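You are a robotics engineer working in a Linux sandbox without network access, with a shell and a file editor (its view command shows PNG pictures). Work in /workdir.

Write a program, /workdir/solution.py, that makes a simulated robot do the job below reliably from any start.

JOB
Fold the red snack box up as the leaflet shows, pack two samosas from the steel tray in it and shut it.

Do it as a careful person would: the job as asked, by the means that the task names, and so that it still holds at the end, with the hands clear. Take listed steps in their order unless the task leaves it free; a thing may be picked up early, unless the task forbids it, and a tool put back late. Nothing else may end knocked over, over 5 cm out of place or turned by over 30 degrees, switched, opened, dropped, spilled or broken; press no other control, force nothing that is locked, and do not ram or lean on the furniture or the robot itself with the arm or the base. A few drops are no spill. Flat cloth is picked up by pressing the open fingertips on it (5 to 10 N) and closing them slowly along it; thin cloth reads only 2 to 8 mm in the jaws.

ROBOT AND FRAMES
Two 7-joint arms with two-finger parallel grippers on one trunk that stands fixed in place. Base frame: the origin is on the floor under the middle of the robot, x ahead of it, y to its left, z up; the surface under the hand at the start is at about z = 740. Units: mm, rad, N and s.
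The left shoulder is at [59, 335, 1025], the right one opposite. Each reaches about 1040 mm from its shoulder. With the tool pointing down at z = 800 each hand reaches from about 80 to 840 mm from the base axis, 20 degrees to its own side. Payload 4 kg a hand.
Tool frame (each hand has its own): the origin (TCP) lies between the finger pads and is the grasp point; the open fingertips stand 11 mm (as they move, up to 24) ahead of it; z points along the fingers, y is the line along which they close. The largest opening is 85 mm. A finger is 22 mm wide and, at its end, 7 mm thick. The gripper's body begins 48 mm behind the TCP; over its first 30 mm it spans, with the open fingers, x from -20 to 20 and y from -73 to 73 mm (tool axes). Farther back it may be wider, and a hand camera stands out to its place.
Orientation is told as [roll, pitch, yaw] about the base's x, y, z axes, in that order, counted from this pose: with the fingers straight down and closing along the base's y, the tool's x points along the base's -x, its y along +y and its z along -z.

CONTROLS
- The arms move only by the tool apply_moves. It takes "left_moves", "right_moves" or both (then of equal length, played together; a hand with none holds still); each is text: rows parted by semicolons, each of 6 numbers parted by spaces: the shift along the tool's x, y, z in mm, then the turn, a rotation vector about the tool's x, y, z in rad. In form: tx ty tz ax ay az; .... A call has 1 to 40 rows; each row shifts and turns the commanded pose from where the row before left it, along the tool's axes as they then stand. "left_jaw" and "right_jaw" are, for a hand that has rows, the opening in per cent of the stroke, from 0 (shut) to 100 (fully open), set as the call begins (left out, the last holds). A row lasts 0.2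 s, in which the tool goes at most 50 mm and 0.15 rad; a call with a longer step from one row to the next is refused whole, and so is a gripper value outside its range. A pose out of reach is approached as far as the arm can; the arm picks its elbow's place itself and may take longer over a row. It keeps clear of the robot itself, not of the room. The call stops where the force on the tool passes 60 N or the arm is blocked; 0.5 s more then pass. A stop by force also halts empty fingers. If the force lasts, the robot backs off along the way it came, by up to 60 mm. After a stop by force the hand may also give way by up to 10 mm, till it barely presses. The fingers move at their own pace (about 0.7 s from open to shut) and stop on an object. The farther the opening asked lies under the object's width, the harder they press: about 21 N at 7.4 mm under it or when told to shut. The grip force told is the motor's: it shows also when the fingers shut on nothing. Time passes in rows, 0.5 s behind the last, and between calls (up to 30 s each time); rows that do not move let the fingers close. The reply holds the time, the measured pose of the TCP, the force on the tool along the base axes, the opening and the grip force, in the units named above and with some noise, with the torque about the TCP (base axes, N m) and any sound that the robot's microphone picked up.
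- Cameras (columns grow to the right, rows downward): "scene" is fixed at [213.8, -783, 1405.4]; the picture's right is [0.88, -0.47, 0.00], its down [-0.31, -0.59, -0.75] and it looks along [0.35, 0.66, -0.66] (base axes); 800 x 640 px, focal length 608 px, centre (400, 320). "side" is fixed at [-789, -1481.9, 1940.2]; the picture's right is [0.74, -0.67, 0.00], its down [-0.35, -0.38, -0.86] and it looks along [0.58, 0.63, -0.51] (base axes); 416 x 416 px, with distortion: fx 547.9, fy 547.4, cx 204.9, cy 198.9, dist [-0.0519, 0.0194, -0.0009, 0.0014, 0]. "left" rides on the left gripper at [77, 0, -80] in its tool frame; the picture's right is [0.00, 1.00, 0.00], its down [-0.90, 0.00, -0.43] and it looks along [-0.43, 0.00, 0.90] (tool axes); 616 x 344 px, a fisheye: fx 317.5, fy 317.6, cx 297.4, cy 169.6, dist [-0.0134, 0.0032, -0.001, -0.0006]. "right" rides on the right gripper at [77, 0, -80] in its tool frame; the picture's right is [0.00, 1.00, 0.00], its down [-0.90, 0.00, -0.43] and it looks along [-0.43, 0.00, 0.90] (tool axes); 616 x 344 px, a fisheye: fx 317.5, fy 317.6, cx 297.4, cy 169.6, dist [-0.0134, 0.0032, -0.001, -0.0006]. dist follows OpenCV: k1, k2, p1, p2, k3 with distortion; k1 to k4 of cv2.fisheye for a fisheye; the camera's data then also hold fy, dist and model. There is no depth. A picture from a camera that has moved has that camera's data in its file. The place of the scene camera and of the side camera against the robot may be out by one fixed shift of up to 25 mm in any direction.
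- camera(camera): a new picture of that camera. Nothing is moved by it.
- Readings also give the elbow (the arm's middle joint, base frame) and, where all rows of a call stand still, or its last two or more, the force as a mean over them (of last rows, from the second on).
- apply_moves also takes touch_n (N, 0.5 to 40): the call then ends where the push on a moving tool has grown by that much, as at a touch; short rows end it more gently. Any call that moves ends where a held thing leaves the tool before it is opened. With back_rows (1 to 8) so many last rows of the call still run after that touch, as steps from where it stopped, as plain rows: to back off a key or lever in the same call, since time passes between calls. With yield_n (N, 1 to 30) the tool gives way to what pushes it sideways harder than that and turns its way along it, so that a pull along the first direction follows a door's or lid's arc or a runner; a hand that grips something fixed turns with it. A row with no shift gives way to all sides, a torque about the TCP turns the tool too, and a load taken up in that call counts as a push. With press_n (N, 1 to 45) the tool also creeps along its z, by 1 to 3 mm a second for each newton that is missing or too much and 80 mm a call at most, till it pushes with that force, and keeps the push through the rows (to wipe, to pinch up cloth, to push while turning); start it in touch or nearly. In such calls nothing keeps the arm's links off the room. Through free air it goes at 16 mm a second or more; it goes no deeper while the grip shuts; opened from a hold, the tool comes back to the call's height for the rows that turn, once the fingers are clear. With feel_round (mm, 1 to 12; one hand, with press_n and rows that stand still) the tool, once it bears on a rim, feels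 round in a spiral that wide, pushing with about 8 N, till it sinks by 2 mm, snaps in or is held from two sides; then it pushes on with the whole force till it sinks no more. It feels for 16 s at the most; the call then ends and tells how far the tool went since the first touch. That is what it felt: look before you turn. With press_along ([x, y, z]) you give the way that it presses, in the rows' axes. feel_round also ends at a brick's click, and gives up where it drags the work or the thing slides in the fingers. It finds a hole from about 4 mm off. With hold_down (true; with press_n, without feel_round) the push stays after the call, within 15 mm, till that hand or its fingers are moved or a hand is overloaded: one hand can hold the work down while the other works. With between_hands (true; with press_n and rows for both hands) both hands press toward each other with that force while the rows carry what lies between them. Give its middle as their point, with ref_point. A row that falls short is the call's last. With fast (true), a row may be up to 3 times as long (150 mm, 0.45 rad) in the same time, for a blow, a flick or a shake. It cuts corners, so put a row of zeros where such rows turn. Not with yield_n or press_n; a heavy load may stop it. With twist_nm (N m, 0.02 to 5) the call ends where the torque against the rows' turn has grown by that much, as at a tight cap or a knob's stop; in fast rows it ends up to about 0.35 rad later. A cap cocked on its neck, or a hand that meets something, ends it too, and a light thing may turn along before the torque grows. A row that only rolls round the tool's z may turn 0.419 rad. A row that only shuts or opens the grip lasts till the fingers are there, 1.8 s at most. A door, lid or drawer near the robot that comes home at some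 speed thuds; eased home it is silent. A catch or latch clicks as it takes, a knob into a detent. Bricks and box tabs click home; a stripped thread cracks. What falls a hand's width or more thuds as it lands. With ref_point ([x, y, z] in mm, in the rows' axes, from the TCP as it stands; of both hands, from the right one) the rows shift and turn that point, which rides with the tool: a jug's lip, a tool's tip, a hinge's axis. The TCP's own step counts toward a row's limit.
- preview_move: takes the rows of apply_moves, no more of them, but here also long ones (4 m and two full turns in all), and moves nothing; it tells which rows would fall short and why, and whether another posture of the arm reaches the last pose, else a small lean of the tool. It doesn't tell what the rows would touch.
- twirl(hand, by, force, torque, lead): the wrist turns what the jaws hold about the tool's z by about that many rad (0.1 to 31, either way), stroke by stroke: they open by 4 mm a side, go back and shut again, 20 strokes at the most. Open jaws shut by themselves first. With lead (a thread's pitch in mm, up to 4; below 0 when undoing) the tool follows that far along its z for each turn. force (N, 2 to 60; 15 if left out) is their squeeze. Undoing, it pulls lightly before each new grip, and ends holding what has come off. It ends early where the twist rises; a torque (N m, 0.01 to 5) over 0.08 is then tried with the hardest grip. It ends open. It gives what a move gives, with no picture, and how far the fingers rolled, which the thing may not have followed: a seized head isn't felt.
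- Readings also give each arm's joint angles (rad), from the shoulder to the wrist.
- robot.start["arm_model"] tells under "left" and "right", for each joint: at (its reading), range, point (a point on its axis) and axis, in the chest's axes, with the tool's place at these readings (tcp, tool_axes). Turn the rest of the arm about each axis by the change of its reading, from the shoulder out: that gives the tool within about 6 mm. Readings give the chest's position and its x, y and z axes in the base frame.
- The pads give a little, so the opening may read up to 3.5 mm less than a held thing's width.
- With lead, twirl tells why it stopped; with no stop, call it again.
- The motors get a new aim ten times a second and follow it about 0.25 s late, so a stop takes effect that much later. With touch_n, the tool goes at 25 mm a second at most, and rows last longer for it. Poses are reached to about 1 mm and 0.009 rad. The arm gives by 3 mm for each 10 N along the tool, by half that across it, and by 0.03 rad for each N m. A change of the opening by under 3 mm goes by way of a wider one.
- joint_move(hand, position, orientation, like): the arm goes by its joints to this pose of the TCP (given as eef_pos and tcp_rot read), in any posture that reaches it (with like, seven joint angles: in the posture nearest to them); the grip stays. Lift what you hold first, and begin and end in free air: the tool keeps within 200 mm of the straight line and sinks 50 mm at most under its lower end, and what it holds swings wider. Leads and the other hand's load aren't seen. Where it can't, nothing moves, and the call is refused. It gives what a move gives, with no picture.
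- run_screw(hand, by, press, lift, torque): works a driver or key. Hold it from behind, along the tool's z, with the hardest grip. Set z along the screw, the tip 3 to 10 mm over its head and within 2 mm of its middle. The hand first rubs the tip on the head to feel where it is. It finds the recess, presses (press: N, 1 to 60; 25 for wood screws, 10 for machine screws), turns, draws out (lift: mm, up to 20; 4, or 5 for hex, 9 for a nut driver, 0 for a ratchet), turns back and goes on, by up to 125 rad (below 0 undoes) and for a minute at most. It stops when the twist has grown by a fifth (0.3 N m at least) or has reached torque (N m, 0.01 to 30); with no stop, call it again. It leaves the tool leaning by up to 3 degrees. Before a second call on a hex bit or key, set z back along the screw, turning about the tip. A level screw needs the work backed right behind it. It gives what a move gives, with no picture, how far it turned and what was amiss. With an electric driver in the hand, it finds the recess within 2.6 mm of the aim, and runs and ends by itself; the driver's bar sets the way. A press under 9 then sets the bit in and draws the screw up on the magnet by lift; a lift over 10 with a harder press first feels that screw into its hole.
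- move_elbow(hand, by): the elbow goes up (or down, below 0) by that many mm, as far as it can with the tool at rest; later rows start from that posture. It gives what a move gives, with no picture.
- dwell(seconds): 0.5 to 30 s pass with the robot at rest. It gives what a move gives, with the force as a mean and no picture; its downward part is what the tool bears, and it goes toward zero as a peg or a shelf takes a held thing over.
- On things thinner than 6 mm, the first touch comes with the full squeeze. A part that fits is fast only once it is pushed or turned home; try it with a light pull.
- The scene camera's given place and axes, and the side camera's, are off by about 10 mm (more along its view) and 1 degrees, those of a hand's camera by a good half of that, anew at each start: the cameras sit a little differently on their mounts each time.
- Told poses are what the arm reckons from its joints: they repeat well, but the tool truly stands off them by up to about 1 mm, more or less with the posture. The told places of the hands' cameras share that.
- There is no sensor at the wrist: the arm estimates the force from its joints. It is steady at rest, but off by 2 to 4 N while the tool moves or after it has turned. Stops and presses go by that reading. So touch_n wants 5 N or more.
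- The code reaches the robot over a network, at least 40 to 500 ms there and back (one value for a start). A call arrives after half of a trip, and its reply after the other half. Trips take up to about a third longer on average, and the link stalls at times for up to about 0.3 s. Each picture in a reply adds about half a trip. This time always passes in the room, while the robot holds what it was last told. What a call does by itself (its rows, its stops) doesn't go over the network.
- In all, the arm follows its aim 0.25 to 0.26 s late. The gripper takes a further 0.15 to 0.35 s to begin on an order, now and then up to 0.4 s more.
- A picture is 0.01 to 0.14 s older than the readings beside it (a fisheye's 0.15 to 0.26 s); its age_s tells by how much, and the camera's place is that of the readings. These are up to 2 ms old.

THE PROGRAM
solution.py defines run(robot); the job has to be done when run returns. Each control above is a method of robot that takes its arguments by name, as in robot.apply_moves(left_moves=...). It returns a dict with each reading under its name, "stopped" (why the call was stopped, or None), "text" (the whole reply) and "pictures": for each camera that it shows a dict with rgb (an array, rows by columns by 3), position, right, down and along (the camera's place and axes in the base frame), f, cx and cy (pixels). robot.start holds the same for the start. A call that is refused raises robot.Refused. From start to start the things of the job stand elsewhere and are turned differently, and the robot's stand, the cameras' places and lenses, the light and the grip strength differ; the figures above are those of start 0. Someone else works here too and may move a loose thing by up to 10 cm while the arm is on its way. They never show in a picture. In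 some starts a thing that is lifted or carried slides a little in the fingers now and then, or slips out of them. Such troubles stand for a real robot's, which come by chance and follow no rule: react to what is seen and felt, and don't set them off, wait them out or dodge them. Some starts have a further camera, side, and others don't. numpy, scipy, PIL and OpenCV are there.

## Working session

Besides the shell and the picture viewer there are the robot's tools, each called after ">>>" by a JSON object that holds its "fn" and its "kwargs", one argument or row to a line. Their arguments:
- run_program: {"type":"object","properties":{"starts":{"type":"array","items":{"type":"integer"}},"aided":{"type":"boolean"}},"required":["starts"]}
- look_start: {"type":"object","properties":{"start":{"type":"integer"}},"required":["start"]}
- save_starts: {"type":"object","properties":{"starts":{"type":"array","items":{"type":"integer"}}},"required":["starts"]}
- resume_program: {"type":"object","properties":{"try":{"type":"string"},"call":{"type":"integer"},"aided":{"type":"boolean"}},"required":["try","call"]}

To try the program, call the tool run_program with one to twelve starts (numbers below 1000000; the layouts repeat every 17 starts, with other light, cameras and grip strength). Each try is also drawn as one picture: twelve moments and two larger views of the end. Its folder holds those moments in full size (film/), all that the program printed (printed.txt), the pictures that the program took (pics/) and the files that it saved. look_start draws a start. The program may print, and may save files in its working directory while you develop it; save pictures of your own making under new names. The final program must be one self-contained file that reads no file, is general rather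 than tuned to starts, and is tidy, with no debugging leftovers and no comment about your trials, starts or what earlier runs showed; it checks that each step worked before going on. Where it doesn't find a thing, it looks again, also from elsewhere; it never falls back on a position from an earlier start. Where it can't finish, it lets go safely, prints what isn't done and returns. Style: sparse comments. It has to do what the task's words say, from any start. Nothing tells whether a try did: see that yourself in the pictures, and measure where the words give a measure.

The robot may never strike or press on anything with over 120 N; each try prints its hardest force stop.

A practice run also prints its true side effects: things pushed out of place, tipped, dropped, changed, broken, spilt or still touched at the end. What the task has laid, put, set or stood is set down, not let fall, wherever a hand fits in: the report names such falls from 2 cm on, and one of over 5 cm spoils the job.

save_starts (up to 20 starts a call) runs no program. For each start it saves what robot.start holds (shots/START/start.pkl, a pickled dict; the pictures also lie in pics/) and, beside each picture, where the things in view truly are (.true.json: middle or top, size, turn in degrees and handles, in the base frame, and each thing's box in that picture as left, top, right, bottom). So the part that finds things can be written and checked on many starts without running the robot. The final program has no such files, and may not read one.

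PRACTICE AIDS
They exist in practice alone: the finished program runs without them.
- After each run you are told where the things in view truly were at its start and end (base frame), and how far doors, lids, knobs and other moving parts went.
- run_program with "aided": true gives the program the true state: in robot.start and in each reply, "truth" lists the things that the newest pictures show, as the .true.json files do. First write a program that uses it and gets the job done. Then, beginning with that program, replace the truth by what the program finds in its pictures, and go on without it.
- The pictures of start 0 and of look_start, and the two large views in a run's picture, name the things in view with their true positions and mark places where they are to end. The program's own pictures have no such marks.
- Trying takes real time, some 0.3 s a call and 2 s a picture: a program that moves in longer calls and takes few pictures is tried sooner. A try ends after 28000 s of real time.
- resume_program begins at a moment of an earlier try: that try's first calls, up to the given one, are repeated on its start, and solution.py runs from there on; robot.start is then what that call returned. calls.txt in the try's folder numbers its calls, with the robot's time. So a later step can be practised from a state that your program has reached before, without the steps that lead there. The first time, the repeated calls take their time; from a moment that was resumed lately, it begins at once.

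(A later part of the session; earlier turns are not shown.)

```bash
cd /workdir && cat src/e_steps.py
```

```text
# ---------------------------------------------------------------- folding

LOCKED = {('side', 1): 89.5, ('side', -1): 89.5, ('ear', 1, 1): 89.5, ('ear', -1, 1): 89.5,
          'front': 89.5, 'top': 85, 'inner': 95}


def fold_side(rig, extra, s):
    """Rubs the side's edge up with one pad of the open hand, then bends the side well past upright."""
    name, turn, tip = ('side', s), attitude(90, 3 * s), pad(-s, OPEN)

    def at(u, v, h):
        return rig.at((u * s, v, h), turn, tip)

    def edge(angle):
        return WALL * (unit(angle) - (1, 0))

    def face(angle):
        u, h = (SIDE_U, 1.5) + 39 * unit(angle) + 0.5 * unit(angle + 90)
        return at(u, -30, h)

    rig.hold(LEFT, (-30 * s, 45), 30, 40, (8 * s, 0))
    rig.travel(RIGHT, at(150, -70, 130), at(150, 5, 90), jaw=OPEN)
    rig.confirm()
    if rig.box[name] < 12:
        rig.move(RIGHT, at(150, 5, 8))
        rig.move(RIGHT, at(150, 5, -1.5), at(132.5 - extra, 5, -1.5), step=5)
        rig.move(RIGHT, *[at(132.5 - extra + u, 5, h) for u, h in map(edge, range(4, 41, 4))])
        rig.move(RIGHT, at(150, 5, 25), step=10)
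    else:
        rig.move(RIGHT, at(152, 5, 25))
    rig.move(RIGHT, at(152, -30, 3), step=10)
    over = 147 + extra
    rig.move(RIGHT, *[at(140.5 + u, -30, max(3, h - 11)) for u, h in map(edge, range(15, 76, 6))],
             *map(face, np.linspace(82, over, 9)))
    rig.wait(6)
    rig.move(RIGHT, *map(face, np.linspace(over - 12, 72, 6)))
    rig.shift(RIGHT, (0, -20, 70))
    rig.home(RIGHT)


def fold_ear(rig, extra, s, e):
    """Sweeps an ear inwards with the shut fingers."""
    hand, yaw, over = (LEFT, 250, 135 + extra) if e > 0 else (RIGHT, 100 - 10 * s, 155 + extra / 2)
    if e > 0:
        rig.hold(RIGHT, (0, -50), -30, 35)
    else:
        rig.hold(LEFT, (0, 55), 30, 30)

    def at(slant, angle, h=10, clear=0):
        turn = attitude(yaw, slant, 10 * e)
        along, out = np.r_[unit(90 + angle) * (s, e), 0], np.r_[unit(angle) * (s, e), 0]
        finger = np.abs(out @ turn[:, :2]) @ (11, 7)
        return rig.at(((SIDE_U + 1.5) * s, EAR_V * e, h) + 40 * along + (1.5 + finger + clear) * out, turn)

    slant = rig.easiest(hand, (0, -10, 10, -20), lambda k: [at(k, a, h, 24 * (a == 0))
                                                            for a in (0, 60, over) for h in (10, 110)])
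    rig.travel(hand, at(slant, 0, 110, 24), jaw=0)
    rig.confirm()
    rig.move(hand, at(slant, 0, 10, 24), at(slant, 0, 10, 8), *[at(slant, a) for a in np.linspace(5, over, 16)], step=20)
    rig.wait(5)
    rig.move(hand, *[at(slant, a) for a in np.linspace(over - 15, 60, 5)], at(slant, 60, 100), step=20)
    rig.home(hand)


def inner_point(front, top, inner, r):
    """v and h of the inner wall's red face, r from its crease."""
    return ((END_V, 1.5) + WALL * unit(front) + TOP * unit(front + top)
            + r * unit(front + top + inner) + 1.5 * unit(front + top + inner - 90))


def on_front(rig, point, lean, slant=0):
    return rig.at((0, *point), attitude(180, slant, lean), (0, 7, 24.2))


def lift_front(rig, extra):
    """Rubs the front edge up. The other hand keeps the top strip flat, so that the inner crease gives first."""
    at = partial(on_front, rig)
    rig.hold(RIGHT, (0, 151.5), -40, 40, (0, 4))
    rig.travel(LEFT, at((203, 100), -3), jaw=0)
    rig.confirm()
    rig.move(LEFT, at((203, 8), -3))
    rig.move(LEFT, at((203, -1.5), -3), at((186 - extra, -1.5), -3), step=5)
    rig.move(LEFT, *[at((v - extra, h), -3) for v, h in ((186, 8), (183, 19), (176, 31), (168, 43))], step=5)
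    rig.wait(5)
    rig.move(LEFT, at((203, 40), 0), at((203, 100), 0), step=10)
    rig.home(LEFT)
    rig.home(RIGHT)


def fold_front(rig, extra):
    """Raises the front wall and rolls its two strips over the ears."""
    at = partial(on_front, rig)
    rig.hold(RIGHT, (0, -50), -30, 35)
    slant = rig.easiest(LEFT, (0, -10, -20, -30), lambda k: [at((200, 12), 25, k), at((54, 50), 0, k)])
    rig.travel(LEFT, at((203, 100), 0), jaw=0)
    rig.confirm()
    rig.move(LEFT, at((203, 30), 0), at((200, 10), 25, slant), at((185, 10), 25, slant), step=10)
    path = [inner_point(a, 21, 9, 48) - 15 * unit(65) for a in (10, 20, 30)]
    path += [inner_point(a, 22, 9, 34) for a in range(45, 90, 11)]
    rig.move(LEFT, *[at(point, 25, slant) for point in path], step=5)
    path = []
    for a in range(45, 121, 15):
        top = np.interp(a, (30, 60, 120), (22, 30, 34))
        point = inner_point(89, top, a - top, 34) - (0, np.interp(a, (60, 120), (0, 3)))
        path.append(at(point, np.interp(a, (30, 90), (25, 0)), slant))
    rig.move(LEFT, *path, step=2)
    rig.wait(5)
    rig.move(LEFT, *[at(point, 0, slant) for point in ((52, 60), (65, 90), (100, 115), (160, 125))], step=15)
    rig.home(LEFT)


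def lock_front(rig, extra):
    """Pinches the inner wall against the front wall and presses the wall's top till the tabs click."""
    def at(point, opening, lean, side):
        return rig.at((-48, *point), attitude(180, np.interp(lean, (0, 45), (min(slant, -10), slant)), lean),
                      pad(side, opening))

    def jaws(fold):
        """The outer pad's place, the opening and the lean that fold the strips by so much."""
        top = np.interp(fold, (70, 120, 170), (22, 25, 45))
        outer = np.array((93.5, np.interp(fold, (70, 110, 170), (31, 28, 18))))
        v, h = inner_point(89, top, fold - top, 36) - outer
        return outer, np.hypot(v, h), np.arctan2(h, -v) / DEG

    def pinch(folds, give=(0, 0)):
        for outer, opening, lean in map(jaws, folds):
            rig.move(LEFT, *[at(outer + give, opening, lean, -1)] * 2, jaw=opening, step=4)

    def shut(start):
        pinch(np.linspace(start, 170, int((170 - start) / 12) + 1)[1:])
        rig.move(LEFT, *[at((EAR_V, 17), 0, 0, 0)] * 4, jaw=0)
        return rig.opening(LEFT) < 17.5

    def press(u, v, h):
        return rig.at((u, v, h), attitude(90, 22, -20))

    rig.hold(RIGHT, (0, -50), -30, 35)
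    slant = rig.easiest(LEFT, (-10, 0, 10, 20, -20, -30), lambda k: [
        rig.at((-48, v, h), attitude(180, k, lean)) for v, h, lean in ((190, 110, 48), (90, 30, 0))])
    rest = np.clip(rig.box['top'] + rig.box['inner'], 50, 85)
    fold = max(70, rest + 10)
    _, opening, lean = jaws(fold)
    rig.travel(LEFT, at((165, 125), opening, lean, 1), jaw=opening)
    rig.confirm()
    rig.move(LEFT, at(inner_point(35, 22, rest - 55, 36), opening, lean, 1))
    rig.move(LEFT, *[at(inner_point(front, 22, a - 22, 36), opening, lean, 1)
                     for front, a in zip((45, 60, 75, 89), np.linspace(rest, fold, 4))], step=8)
    if not shut(fold):
        # The top strip has taken too much of the fold: levering over the ears shifts it to the inner crease.
        pinch((140, 115))
        pinch((115, 125, 135, 145), (14, 0))
        rig.wait(4)
        pinch((125,), (7, 0))
        if not shut(112):
            raise Blocked('the inner wall jams')
    rig.let_go()
    rig.move(RIGHT, press(72, 0, 100), press(72, 50, 100), press(72, 85, 70))
    rig.shift(RIGHT, (0, -3, -32 - extra), step=2)
    for opening in (13.5, 0, 13, 0, 13):
        rig.jaw(LEFT, opening, 5)
        if opening and rig.clicks >= 2:
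            break
    rig.shift(RIGHT, (10, -20, 70))
    rig.home(RIGHT)
    rig.jaw(LEFT, 50, 3)
    rig.home(LEFT)


def fold_back(rig, extra):
    """Tips the box to get a finger under the lid, swings the lid up and pushes the back wall upright."""
    def at(point, slant):
        return rig.at((0, *point), attitude(90, slant, -35), (-11, 0, 24.2))

    def under_lid(rise, r):
        return at((-END_V, -1.5) + WALL * unit(172) + r * unit(180 - rise), slant)

    def behind(angle, r):
        return at((-END_V, 1.5) + r * unit(180 - angle), slant)

    def tipped(angle, h=22):
        return rig.at((0, 93, 0) + rx(-angle) @ (0, EAR_V - 93, h), attitude(180, grip_slant, angle))

    rig.locked = LOCKED
    slant = rig.easiest(RIGHT, (0, 10, -10, 20, -20, -30), lambda k: [at((-375, 18), k), at((-90, 60), k)])
    grip_slant = rig.easiest(LEFT, (0, -10, -20), lambda k: [rig.at((0, EAR_V, 22), attitude(180, k, -9))])
    if rig.box['back'] + rig.box['lid'] < 12:
        rig.travel(LEFT, tipped(0, 90), jaw=40)
        rig.travel(RIGHT, at((-375, 90), slant), jaw=0)
        rig.confirm()
        rig.move(LEFT, tipped(0))
        rig.jaw(LEFT, 3.4)
        rig.move(LEFT, *map(tipped, (3, 6, 9 + extra / 2)))
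        rig.move(RIGHT, at((-375, 18), slant), at((-334, 18), slant), step=20)
        rig.move(LEFT, *map(tipped, (6, 3, 0)))
        rig.jaw(LEFT, 34, 3)
        rig.shift(LEFT, (0, 0, 70))
        rig.hold(LEFT, (0, -12), 25, 35)
    else:
        rig.hold(LEFT, (0, -12), 25, 35)
        rig.travel(RIGHT, at((-410, 280), slant), at((-385, 18), slant), at((-334, 18), slant), jaw=0)
    rig.box = rig.box.changed({'back': 44, 'lid': 30})
    rig.move(RIGHT, *[under_lid(rise, 193) for rise in (15, 30, 45, 60, 75, 90, 103)])
    rig.move(RIGHT, *[at(point, slant) for point in ((-100, 110), (-122, 70), (-150, 40), (-180, 15))])
    rig.move(RIGHT, at((-140, 15), slant), behind(28, 34), behind(43, 37), behind(58, 40), behind(78, 41),
             behind(95 + extra, 41), step=10)
    rig.wait(5)
    rig.move(RIGHT, *[behind(angle, 43) for angle in (73, 58, 43, 33)], at((-260, 50), slant))
    rig.move(RIGHT, at((-300, 200), slant), rig.at((20, -280, 300), attitude(120, 0, -15)))
    rig.home(RIGHT)


def on_lid(rig, point, turn, tip=CLOSED, slope=180, share=1):
    """A pose in the lid's frame: u across, f out of its grey face, s up from its crease.

    A lid steeper than slope is taken as drawn back by that share of the way to it.
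    """
    back = share * max(rig.box['back'] + rig.box['lid'] - slope, 0)
    wall, lid = rig.box['back'] - back / 2, rig.box['lid'] - back / 2
    frame = rx(90 - wall - lid)
    crease = np.r_[0, (-END_V, 1.5) + WALL * unit(180 - wall)]
    return rig.at(crease + frame @ point, frame @ turn, tip)


def over_wing(rig, s):
    return on_lid(rig, (135 * s, 0, 240), attitude(180, 0, 90 - rig.box['back'] - rig.box['lid']))


def roll_wing(rig, extra, s):
    """Grips a wing from above and turns it inwards."""
    def grip(slant, angle, height=134):
        spin = rz(angle * s)
        return on_lid(rig, (WING_U * s, 0, height) + spin @ (31 * s, 0, 0), spin @ attitude(180, slant * s),
                      slope=80, share=np.clip((angle - 70) / 20, 0, 1))

    rig.hold(LEFT, (0, -55), 20, 42)
    slant = rig.easiest(RIGHT, (14, 11, 8), lambda k: [grip(k, 0), grip(k, 118)])
    rig.look()
    start = max(rig.box['wing', s], 0)
    rig.travel(RIGHT, over_wing(rig, s), grip(slant, start, 190), jaw=50)
    rig.move(RIGHT, grip(slant, start))
    rig.jaw(RIGHT, 0)
    rig.move(RIGHT, *[grip(slant, a) for a in np.linspace(start, 118, 12)[1:]], turn=6)
    rig.wait(5)
    rig.move(RIGHT, *[grip(slant, a) for a in np.linspace(118, 70, 5)])
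    rig.jaw(RIGHT, 32, 3)
    rig.move(RIGHT, grip(slant, 70, 200))
    rig.home(RIGHT)


def pinch_wing(rig, extra, s):
    """Takes wing and lid between the fingers and presses the wing flat, so that it stays bent."""
    def fork(u, opening, front, height=140):
        middle = front - opening / 2
        return on_lid(rig, (u * s, middle, height), attitude(180, 0, -0.6 * middle), (0, 0, 23.5))

    rig.hold(LEFT, (0, -55), 20, 42)
    rig.travel(RIGHT, over_wing(rig, s), fork(135, 42, 30, 190), jaw=42)
    rig.move(RIGHT, fork(135, 42, 30))
    rig.move(RIGHT, fork(78 - extra, 42, 30), step=6)
    rig.move(RIGHT, *[fork(78 - extra, *jaws) for jaws in ((42, 30), (30, 24), (20, 17), (7.5, 6.5))], jaw=7.5)
    rig.wait(5)
    rig.move(RIGHT, *[fork(80, 42, 30)] * 3, jaw=42)
    rig.move(RIGHT, fork(135, 42, 30), fork(135, 42, 30, 190), step=15)
    rig.home(RIGHT)


def roll_flap(rig, extra):
    """Grips the flap and bends it forward while drawing the lid back, out of the other arm's way."""
    def grip(share, angle, height=9):
        spin = rx(-angle)
        return on_lid(rig, (20, 0, LID) + spin @ (0, 0, height), spin @ attitude(180, -10), slope=41, share=share)

    rig.hold(LEFT, (0, 5), 25, 25)
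    rig.look()
    start, over = max(rig.box['flap'], 0), 95 + extra
    rig.travel(RIGHT, grip(0, start, 90), jaw=50)
    rig.move(RIGHT, grip(0, start))
    rig.jaw(RIGHT, 0)
    rig.move(RIGHT, *[grip(k, start + k * (over - start)) for k in np.linspace(0, 1, 10)[1:]], turn=6)
    rig.wait(4)
    rig.move(RIGHT, *[grip(*pair) for pair in ((1, 80), (1, 68), (1, 56), (0.7, 56), (0.4, 56), (0.2, 56))])
    rig.jaw(RIGHT, 42, 3)
    rig.move(RIGHT, grip(0.2, 56, 90))
    rig.home(RIGHT)
    rig.home(LEFT)


def lid_point(back, lid, s, clear=0, flap=0, d=0):
    """v and h of the red face, s along the lid and d along its flap."""
    slope = 180 - back - lid
    return ((-END_V, 1.5) + WALL * unit(180 - back) + s * unit(slope) + d * unit(slope - flap)
            + (1.5 + clear) * unit(slope - flap + 90))


def shut_lid(rig, extra):
    """The right hand lowers the lid; the left tucks the flap in behind the front wall and presses the lid home."""
    def behind(point, slant):
        return rig.at((0, *point), attitude(90, slant, -35), (-11, 0, 24.2))

    def ahead(point, lean, tip):
        return rig.at((0, *point), attitude(180, left_slant, lean), tip)

    def on_flap(lid, flap, d, clear=0, inward=0):
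        return ahead(lid_point(86, lid, LID, clear, flap, d) - (inward, 0), 32, pad(-1, 33))

    left_slant = rig.easiest(LEFT, (0, -10, -20), lambda k: [
        rig.at((0, v, 30), attitude(180, k, lean)) for v, lean in ((120, 45), (65, 8))])
    slant = rig.easiest(RIGHT, (0, 10, 20, -10), lambda k: [behind((-95, 40), k), behind((-220, 130), k)])
    back, lid = rig.box['back'], rig.box['lid']
    rig.move(LEFT, *[ahead(point, 45, (0, 7, 24.2)) for point in ((120, 100), (110, 30), (93.5, 30))], step=20, jaw=0)
    start, clear = lid_point(back, lid, 100, 35), lid_point(back, lid, LID)[0] - 70
    rig.travel(RIGHT, *[behind(point, slant) for point in ((clear, 290), (clear, start[1]), start)], jaw=0)
    rig.move(RIGHT, *[behind(lid_point(*angles, 100), slant) for angles in (
        (back, lid), (55, 32), (70, 36), (85, 40), (91, 47), (91, 57))], step=8)
    rig.shift(LEFT, (0, 40, 10))
    rig.travel(LEFT, ahead((160, 170), 32, pad(-1, 33)), jaw=33)
    rig.look({'back': 85, 'lid': 64})
    rig.move(LEFT, on_flap(64, 53, 24, 25), on_flap(64, 53, 24), on_flap(67, 54, 24), step=15)
    rig.move(RIGHT, *[behind(point, slant) for point in ((-30, 130), (-125, 90), (-115, 40), (-95, 40))], step=20)
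    rig.move(LEFT, *[on_flap(*angles, 0, 2) for angles in (
        (67, 75, 24), (69, 95, 23), (74, 102, 22), (79, 100, 22), (84, 96, 22))], step=3)
    v, h = rig.tip(LEFT, pad(1, 33))[1:] - (0, 1)
    rig.move(LEFT, *[ahead((v, h), 32 - 6 * k, pad(1, 33 + 7 * k)) for k in range(1, 5)], jaw=61)
    rig.move(LEFT, ahead((v + 1, 49 - extra), 8, pad(1, 61)), step=2)
    rig.wait(6)
    rig.shift(LEFT, (0, 0, 15), step=3)
    rig.shift(RIGHT, (0, -60, 60))
    rig.box = rig.box.changed({'back': 0})
    rig.home(LEFT)
    rig.home(RIGHT)
```

```bash
cd /workdir && cat src/f_job.py && cat mk.py
```

```text
# ---------------------------------------------------------------- the whole job

SURVEY = {RIGHT: (((0, -130), 250, 100), ((50, -80), 250, 180), ((0, -40), 250, 260), ((0, -100), 130, 180)),
          LEFT: (((0, 0), 250, 100), ((50, 40), 250, 180), ((0, 60), 250, 250), ((0, 100), 130, 180))}
FLAT = np.r_[40, 40, 10, np.full(len(STATE) - 3, 0.05)]
LONG_FIT = (20, 20, 12, 8, 5, 4, 4, 4)
MIDDLE = -80


def find_blank(views):
    middle = Box(np.r_[450, -150, np.zeros(len(STATE) - 2)])
    return search_box(views, middle, np.array((252, 300)), range(-66, 67, 6))


def survey(rig):
    """Finds the flat blank and calibrates the cameras on it. Returns the hands' views."""
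    views = [View(camera, rig.robot.start['pictures'][camera], rig.reading) for camera in rig.mounts]
    for hand in HANDS:
        rig.straighten(hand, parked(hand))
    for _ in range(3):
        rig.wait(0.5)
        rig.box = find_blank(views + [rig.view('scene')])[0]
        views = []
        for hand, spots in SURVEY.items():
            for point, height, yaw in spots:
                rig.travel(hand, rig.viewpoint(hand, point, height, yaw - rig.box['turn']), jaw=OPEN)
                rig.wait(0.5)
                views.append(rig.view(hand))
            rig.travel(hand, parked(hand))
        fit = max((Fit(views, box, FLAT, rig.mounts, True, LONG_FIT) for box in find_blank(views)), key=Fit.score)
        if min(Fit([view], fit.box, FLAT / 100, fit.mounts, spans=(4,)).support()[0] for view in views) > 0.6:
            break
        views = views[-3:]
    else:
        raise Failed('the flat box was not found')
    rig.box, rig.mounts = fit.box, fit.mounts
    return [view.mount(rig.mounts[view.camera]) for view in views]


def free_table(box, views):
    """A function that tells, for places of the blank, how far it stays from all but bare table."""
    cell = 4
    area = table_grid(box.origin[:2], (480, 640), cell)
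    free = np.uint8(box.cast(box.origin + (0, 0, 1e5), area.reshape(-1, 3))[1].reshape(area.shape[:2]) >= 0)
    free = cv2.dilate(free, np.ones((5, 5), np.uint8))
    for view in views:
        wood = np.uint8((view.sample(bare_wood(view), area - (0, 0, CARD)) > 0.5) & ~view.hidden(area))
        free |= cv2.morphologyEx(wood, cv2.MORPH_OPEN, np.ones((3, 3), np.uint8))
    free = cv2.morphologyEx(free, cv2.MORPH_CLOSE, np.ones((2, 2), np.uint8))
    edge = np.argmax(free.mean(0) > 0.25)
    free[:, max(edge - 4, 0):edge + 2] = 1  # the table's near edge needs less room than things do
    space = cell * cv2.distanceTransform(np.pad(free, 1), cv2.DIST_L2, 5)[1:-1, 1:-1]
    rim = np.vstack([panel.marks[::4, :2] for panel in PANELS.values()])

    def clearance(places):
        c, s = unit(places[:, 2:])
        x = places[:, :1] + c * rim[:, 0] - s * rim[:, 1] - area[0, 0, 0]
        y = places[:, 1:2] + s * rim[:, 0] + c * rim[:, 1] - area[0, 0, 1]
        return space[np.clip(y / cell + 0.5, 0, space.shape[0] - 1).astype(int),
                     np.clip(x / cell + 0.5, 0, space.shape[1] - 1).astype(int)].min(1)

    return clearance


def pushed(box, pushes):
    """Places of the blank after pushes, each a shift across its length and a turn about its middle."""
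    shift, turn = pushes.T
    middle = box.world((0, MIDDLE, 0))[:2, None] + shift * unit(box['turn'] + turn / 2)
    return np.r_[middle - MIDDLE * unit(box['turn'] + turn + 90), [box['turn'] + turn]].T


def best_push(box, clearance):
    """The push over free table that lays the blank best for both arms; zero if it lies well."""
    pushes = np.stack(np.meshgrid(np.arange(-220, 221, 4), np.arange(-44, 45, 2)), -1).reshape(-1, 2)
    places, effort = pushed(box, pushes), np.abs(pushes) @ (1, 4)
    x, _, turn = places.T
    cost = (((x - 435 + 1.8 * turn) / 22) ** 2 + ((turn + 6) / 9) ** 2
            + (np.maximum(40 - clearance(places), 0) / 9) ** 2 + 1.5 * (effort > 0) + effort / 400)
    least = min(12, clearance(box.values[None, :3])[0] - 4)
    return next(push for push in pushes[np.argsort(cost)]
                if clearance(pushed(box, np.linspace((0, 0), push, 12))).min() >= least)


def push_blank(rig, push):
    """Each hand sets its shut fingers on the table beside the blank and pushes at the edge."""
    edges = {LEFT: (SIDE_U + WALL, 50), RIGHT: (WING_U + 41, -240)}
    sides = {hand: 1 if push[0] < push[1] * DEG * (v - MIDDLE) else -1 for hand, (_, v) in edges.items()}
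    rows = int(max(np.abs(push) @ (1, 3) / 8, 6))
    boxes = [Box(np.r_[p, rig.box.values[3:]]) for p in pushed(rig.box, np.linspace((0, 0), push, rows))]

    def at(hand, slant, box, h=0, clear=0):
        s, (u, v) = sides[hand], edges[hand]
        R = box.axes @ attitude(90, -s * slant) @ DOWN
        return box.world(((u + clear) * s, v, h - 1 - slant / 10)) - R @ (0, 7 * s, 24.2), R

    slants = {hand: rig.easiest(hand, (8, 15, 25, 35), lambda k: [at(hand, k, boxes[i]) for i in (0, -1)])
              for hand in HANDS}
    for hand in HANDS:
        rig.travel(hand, at(hand, slants[hand], boxes[0], 130, -40), jaw=0)
    if rig.look() > 4:
        return
    for hand, slant in slants.items():
        rig.move(hand, at(hand, slant, boxes[0], 60, 5), at(hand, slant, boxes[0], 10, 5), at(hand, slant, boxes[0], clear=5))
    rig.play({hand: [at(hand, slant, box) for box in boxes] + [
        at(hand, slant, boxes[-1], *up) for up in ((0, 0), (2, 3), (14, 4), (50, 0), (90, -10))]
        for hand, slant in slants.items()})
    rig.box = boxes[-1]
    for hand in HANDS:
        rig.home(hand)
    rig.look()


def make_room(rig, views):
    clearance = free_table(rig.box, views)
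    for _ in range(4):
        push = best_push(rig.box, clearance)
        if not push.any():
            break
        push_blank(rig, push)
    for hand in HANDS:
        rig.home(hand)


def samosas_seen(rig, centre, half=400, cell=2.5):
    rig.wait(0.5)
    return find_samosas(rig.view(LEFT), centre, half, cell)


def corners(rig, samosa):
    middle, angle = samosa
    return rig.box.local([np.r_[middle + (2 * SAMOSA - 2) * unit(angle + k), TABLE] for k in (0, 120, 240)])[:, :2]


def packed(rig, samosa):
    """It lies in the box, clear of where the wings and the flap come down."""
    u, v = corners(rig, samosa).T
    return np.abs(u).max() < 82 and v.min() > -86 and v.max() < 72


def look_in_box(rig):
    rig.travel(LEFT, rig.viewpoint(LEFT, (-30, 30), 170), jaw=OPEN)
    return [s for s in samosas_seen(rig, rig.box.origin[:2], 130, 1.5) if np.abs(corners(rig, s).mean(0)).max() < 95]


def find_loose_samosa(rig):
    for point in ((0, 300), (-120, 420), (120, 420), (-150, 100), (150, 100)):
        rig.travel(LEFT, rig.viewpoint(LEFT, point, 230), jaw=OPEN)
        for samosa in samosas_seen(rig, rig.box.world((*point, 0))[:2]):
            if not packed(rig, samosa):
                return samosa
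    raise Failed('no further samosa was found')


def samosa_grip(rig, samosa, others, height):
    """A pose with one pad at a tip and the other at the side opposite, the fingers clear of other things."""
    def cost(angle):
        fingers = np.array([samosa[0] + r * unit(angle) for r in (52, -35)])
        clear = [np.linalg.norm(fingers - middle, axis=1).min() - 45 for middle, _ in others]
        u, v = np.abs(rig.box.local(np.c_[fingers, (0, 0)])[:, :2]).T
        clear += list(np.abs(np.maximum(u - SIDE_U, v - EAR_V)) - 25)
        return abs(angle % 180 - 90) / 30 - min(min(clear), 18)

    angle = min(samosa[1] + np.array((0, 120, 240)), key=cost)
    return np.r_[samosa[0] + (SAMOSA / 2 - 1) * unit(angle), TABLE + height], rz(angle % 180 + 90) @ DOWN


def pick_samosa(rig, samosa):
    """Looks from close by till the samosa is seen at rest, and grips it. True if it is held."""
    others = []
    for _ in range(4):
        rig.travel(LEFT, samosa_grip(rig, samosa, others, 120), jaw=76)
        before, seen = samosa[0], samosas_seen(rig, samosa[0], 180, 1)
        if not seen:
            return False
        samosa, *others = sorted(seen, key=lambda s: np.linalg.norm(s[0] - before))
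        if np.linalg.norm(samosa[0] - before) < 6:
            rig.travel(LEFT, samosa_grip(rig, samosa, others, 70))
            if rig.move(LEFT, samosa_grip(rig, samosa, others, 26), step=5, touch_n=8):
                return False
            rig.jaw(LEFT, 50, 6)
            rig.shift(LEFT, (0, 0, 30), step=10)
            return rig.opening(LEFT) > 51
    return False


def place_samosa(rig, place):
    """Carries the samosa low over the table, over the front wall, and sets it down."""
    slant = rig.easiest(LEFT, (0, -10, -20), lambda k: [rig.at((*place, 26), attitude(180, k), (0, 0, 0))])

    def over(*point):
        return rig.at(point, attitude(180, slant), (0, 0, 0))

    u, v, _ = rig.box.local(rig.aim[LEFT][0])
    way = [over(u, 190, 58), over(u, 150, 90)] if v > 190 else [rig.shifted(LEFT, (0, 0, 34))]
    try:
        rig.move(LEFT, *way, over(*place, 90), step=25)
        if rig.opening(LEFT) > 51 and not rig.move(LEFT, over(*place, 45), step=5, touch_n=12):
            rig.move(LEFT, over(*place, 25), step=3, touch_n=8)
    except Blocked:
        rig.shift(LEFT, (0, 0, 25 - rig.box.local(rig.aim[LEFT][0])[2]), step=3, touch_n=8)
    rig.jaw(LEFT, 68)


def pack_samosas(rig, extra):
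    for _ in range(6):
        inside = look_in_box(rig)
        good = [corners(rig, s).mean(0) for s in inside if packed(rig, s)]
        rig.packed = len(good)
        if rig.packed >= 2:
            break
        samosa = next((s for s in inside if not packed(rig, s)), None) or find_loose_samosa(rig)
        if pick_samosa(rig, samosa):
            places = [(38, -6), (-38, -6)]
            place_samosa(rig, max(places, key=lambda p: min([np.linalg.norm(g - p) for g in good], default=0)))
        rig.shift(LEFT, (0, 0, 80), step=20)
    rig.home(LEFT)


def bent(name, angle):
    return lambda rig: rig.box[name] > angle


def front_lifted(rig):
    return inner_point(rig.box['front'], rig.box['top'], rig.box['inner'], 48)[1] > 8


def front_rolled(rig):
    return rig.box['front'] > 30 and rig.box['top'] + rig.box['inner'] > 45


def front_locked(rig):
    """Seen folded down, and both tabs were heard or it has been pressed home twice."""
    return rig.box['top'] + rig.box['inner'] > 155 and (rig.clicks >= 2 or rig.tries > 1)


def lid_shut(rig):
    return rig.box['back'] > 80 and rig.box['back'] + rig.box['lid'] > 175


# Expected are the angles that the step should leave, others what else may come of it.
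Step = namedtuple('Step', 'name act done expected others')


def crease(name, act, panel, least, expected, others):
    return Step(name, act, bent(panel, least), {panel: expected}, [{panel: angle} for angle in others])


def plan():
    sides, ends = {1: 'far', -1: 'near'}, {1: 'front', -1: 'back'}
    fronts = [dict(front=f, top=t, inner=i) for f in (0, 30, 50, 70) for t, i in ((2, 20), (5, 55), (27, 38), (35, 70))]
    for s in (-1, 1):
        yield crease(f'raise the {sides[s]} side', partial(fold_side, s=s), ('side', s), 72, 82, (0, 20, 40, 60, 105))
    for e, least, expected in ((-1, 82, 90), (1, 70, 80)):
        for s in (1, -1):
            yield crease(f'turn the {sides[s]} {ends[e]} ear in', partial(fold_ear, s=s, e=e), ('ear', s, e),
                         least, expected, (0, 20, 40, 60, 110))
    yield Step('lift the front edge', lift_front, front_lifted, dict(top=2, inner=20), [dict(top=0, inner=0)])
    yield Step('roll the front wall', fold_front, front_rolled, dict(front=50, top=8, inner=55), fronts)
    yield Step('lock the front wall', lock_front, front_locked, LOCKED, fronts[8:])
    yield Step('raise the back wall', fold_back, bent('back', 33), dict(back=45, lid=30),
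               [dict(back=b, lid=k) for b in (0, 20, 35, 55) for k in (0, 20, 35, 50, 70)])
    for s in (1, -1):
        yield crease(f'bend the {sides[s]} wing', partial(roll_wing, s=s), ('wing', s), 52, 68, (0, 20, 45, 90))
    for s in (-1, 1):
        yield crease(f'crease the {sides[s]} wing', partial(pinch_wing, s=s), ('wing', s), 82, 96, (68, 82, 115))
    yield Step('bend the flap', roll_flap, bent('flap', 40), dict(back=37, lid=33, flap=53),
               [dict(flap=angle) for angle in (0, 25, 75)])
    yield Step('pack two samosas', pack_samosas, lambda rig: rig.packed >= 2, {}, [])
    yield Step('shut the lid', shut_lid, lid_shut, dict(back=88, lid=92, flap=87),
               [dict(back=b, lid=k, flap=55) for b in (50, 70, 85) for k in (40, 60, 80)])


def retreat(rig):
    """Lets go of everything and takes the hands clear, first the one that moved last."""
    hands = sorted(HANDS, key=lambda hand: hand != rig.mover)
    for hand in hands:
        if hand != rig.holder:
            rig.sync(hand)
            with suppress(Blocked):
                if rig.opening(hand) > 1.5:
                    rig.jaw(hand, rig.opening(hand) + 45)
                rig.move(hand, (rig.aim[hand][0] - 60 * rig.aim[hand][1][:, 2], rig.aim[hand][1]), step=10)
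    for hand in hands:
        rig.home(hand)


def perform(rig, step):
    """Tries the step, each time a little harder, till the pictures show it done."""
    rig.tries = 0
    for _ in range(5):
        if step.done(rig) or rig.tries == 3:
            break
        try:
            step.act(rig, 3 * rig.tries)
        except Moved:
            retreat(rig)
            rig.inspect({}, ())
            continue
        except Blocked:
            retreat(rig)
        rig.tries += 1
        rig.inspect(step.expected, step.others)
    if not step.done(rig):
        raise Failed('could not ' + step.name)


def run(robot):
    rig = Rig(robot)
    steps = list(plan())
    try:
        make_room(rig, survey(rig))
        while steps:
            perform(rig, steps[0])
            steps.pop(0)
        print('The box is folded, holds two samosas and is shut.')
    except (Failed, Blocked, robot.Refused) as trouble:
        if rig.box is not None:
            with suppress(Blocked, robot.Refused):
                retreat(rig)
        print('Stopped: %s. Not done: %s.' % (trouble, ', '.join(step.name for step in steps)))
#!/usr/bin/env python3
"""mk.py final | mk.py [last] | mk.py RUN STEP [last]  (prints the call to resume from)"""
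import sys,glob,base64,re,py_compile
src=''.join(open(f).read() for f in sorted(glob.glob('/workdir/src/*.py')))
a=sys.argv[1:]
if a!=['final']:
    saved,first,call=None,0,0
    if len(a)>=2:
        run=sorted(glob.glob('/workdir/runs/%s*'%a[0]),key=len)[0]; first=int(a[1]); a=a[2:]
        saved=base64.b64encode(open(run+'/state%02d.pkl'%first,'rb').read()).decode()
        call=int(re.search(r'STEP %d call (\d+)'%first,open(run+'/log.txt').read())[1]); print('resume',run.split('/')[-1],call)
    src+=open('/workdir/dev/debug.py').read()+'SAVED,FIRST,LAST,CALL=%r,%d,%d,%d\n'%(saved,first,int(a[0]) if a else 99,call)
open('/workdir/solution.py','w').write(src); py_compile.compile('/workdir/solution.py',doraise=True)
```

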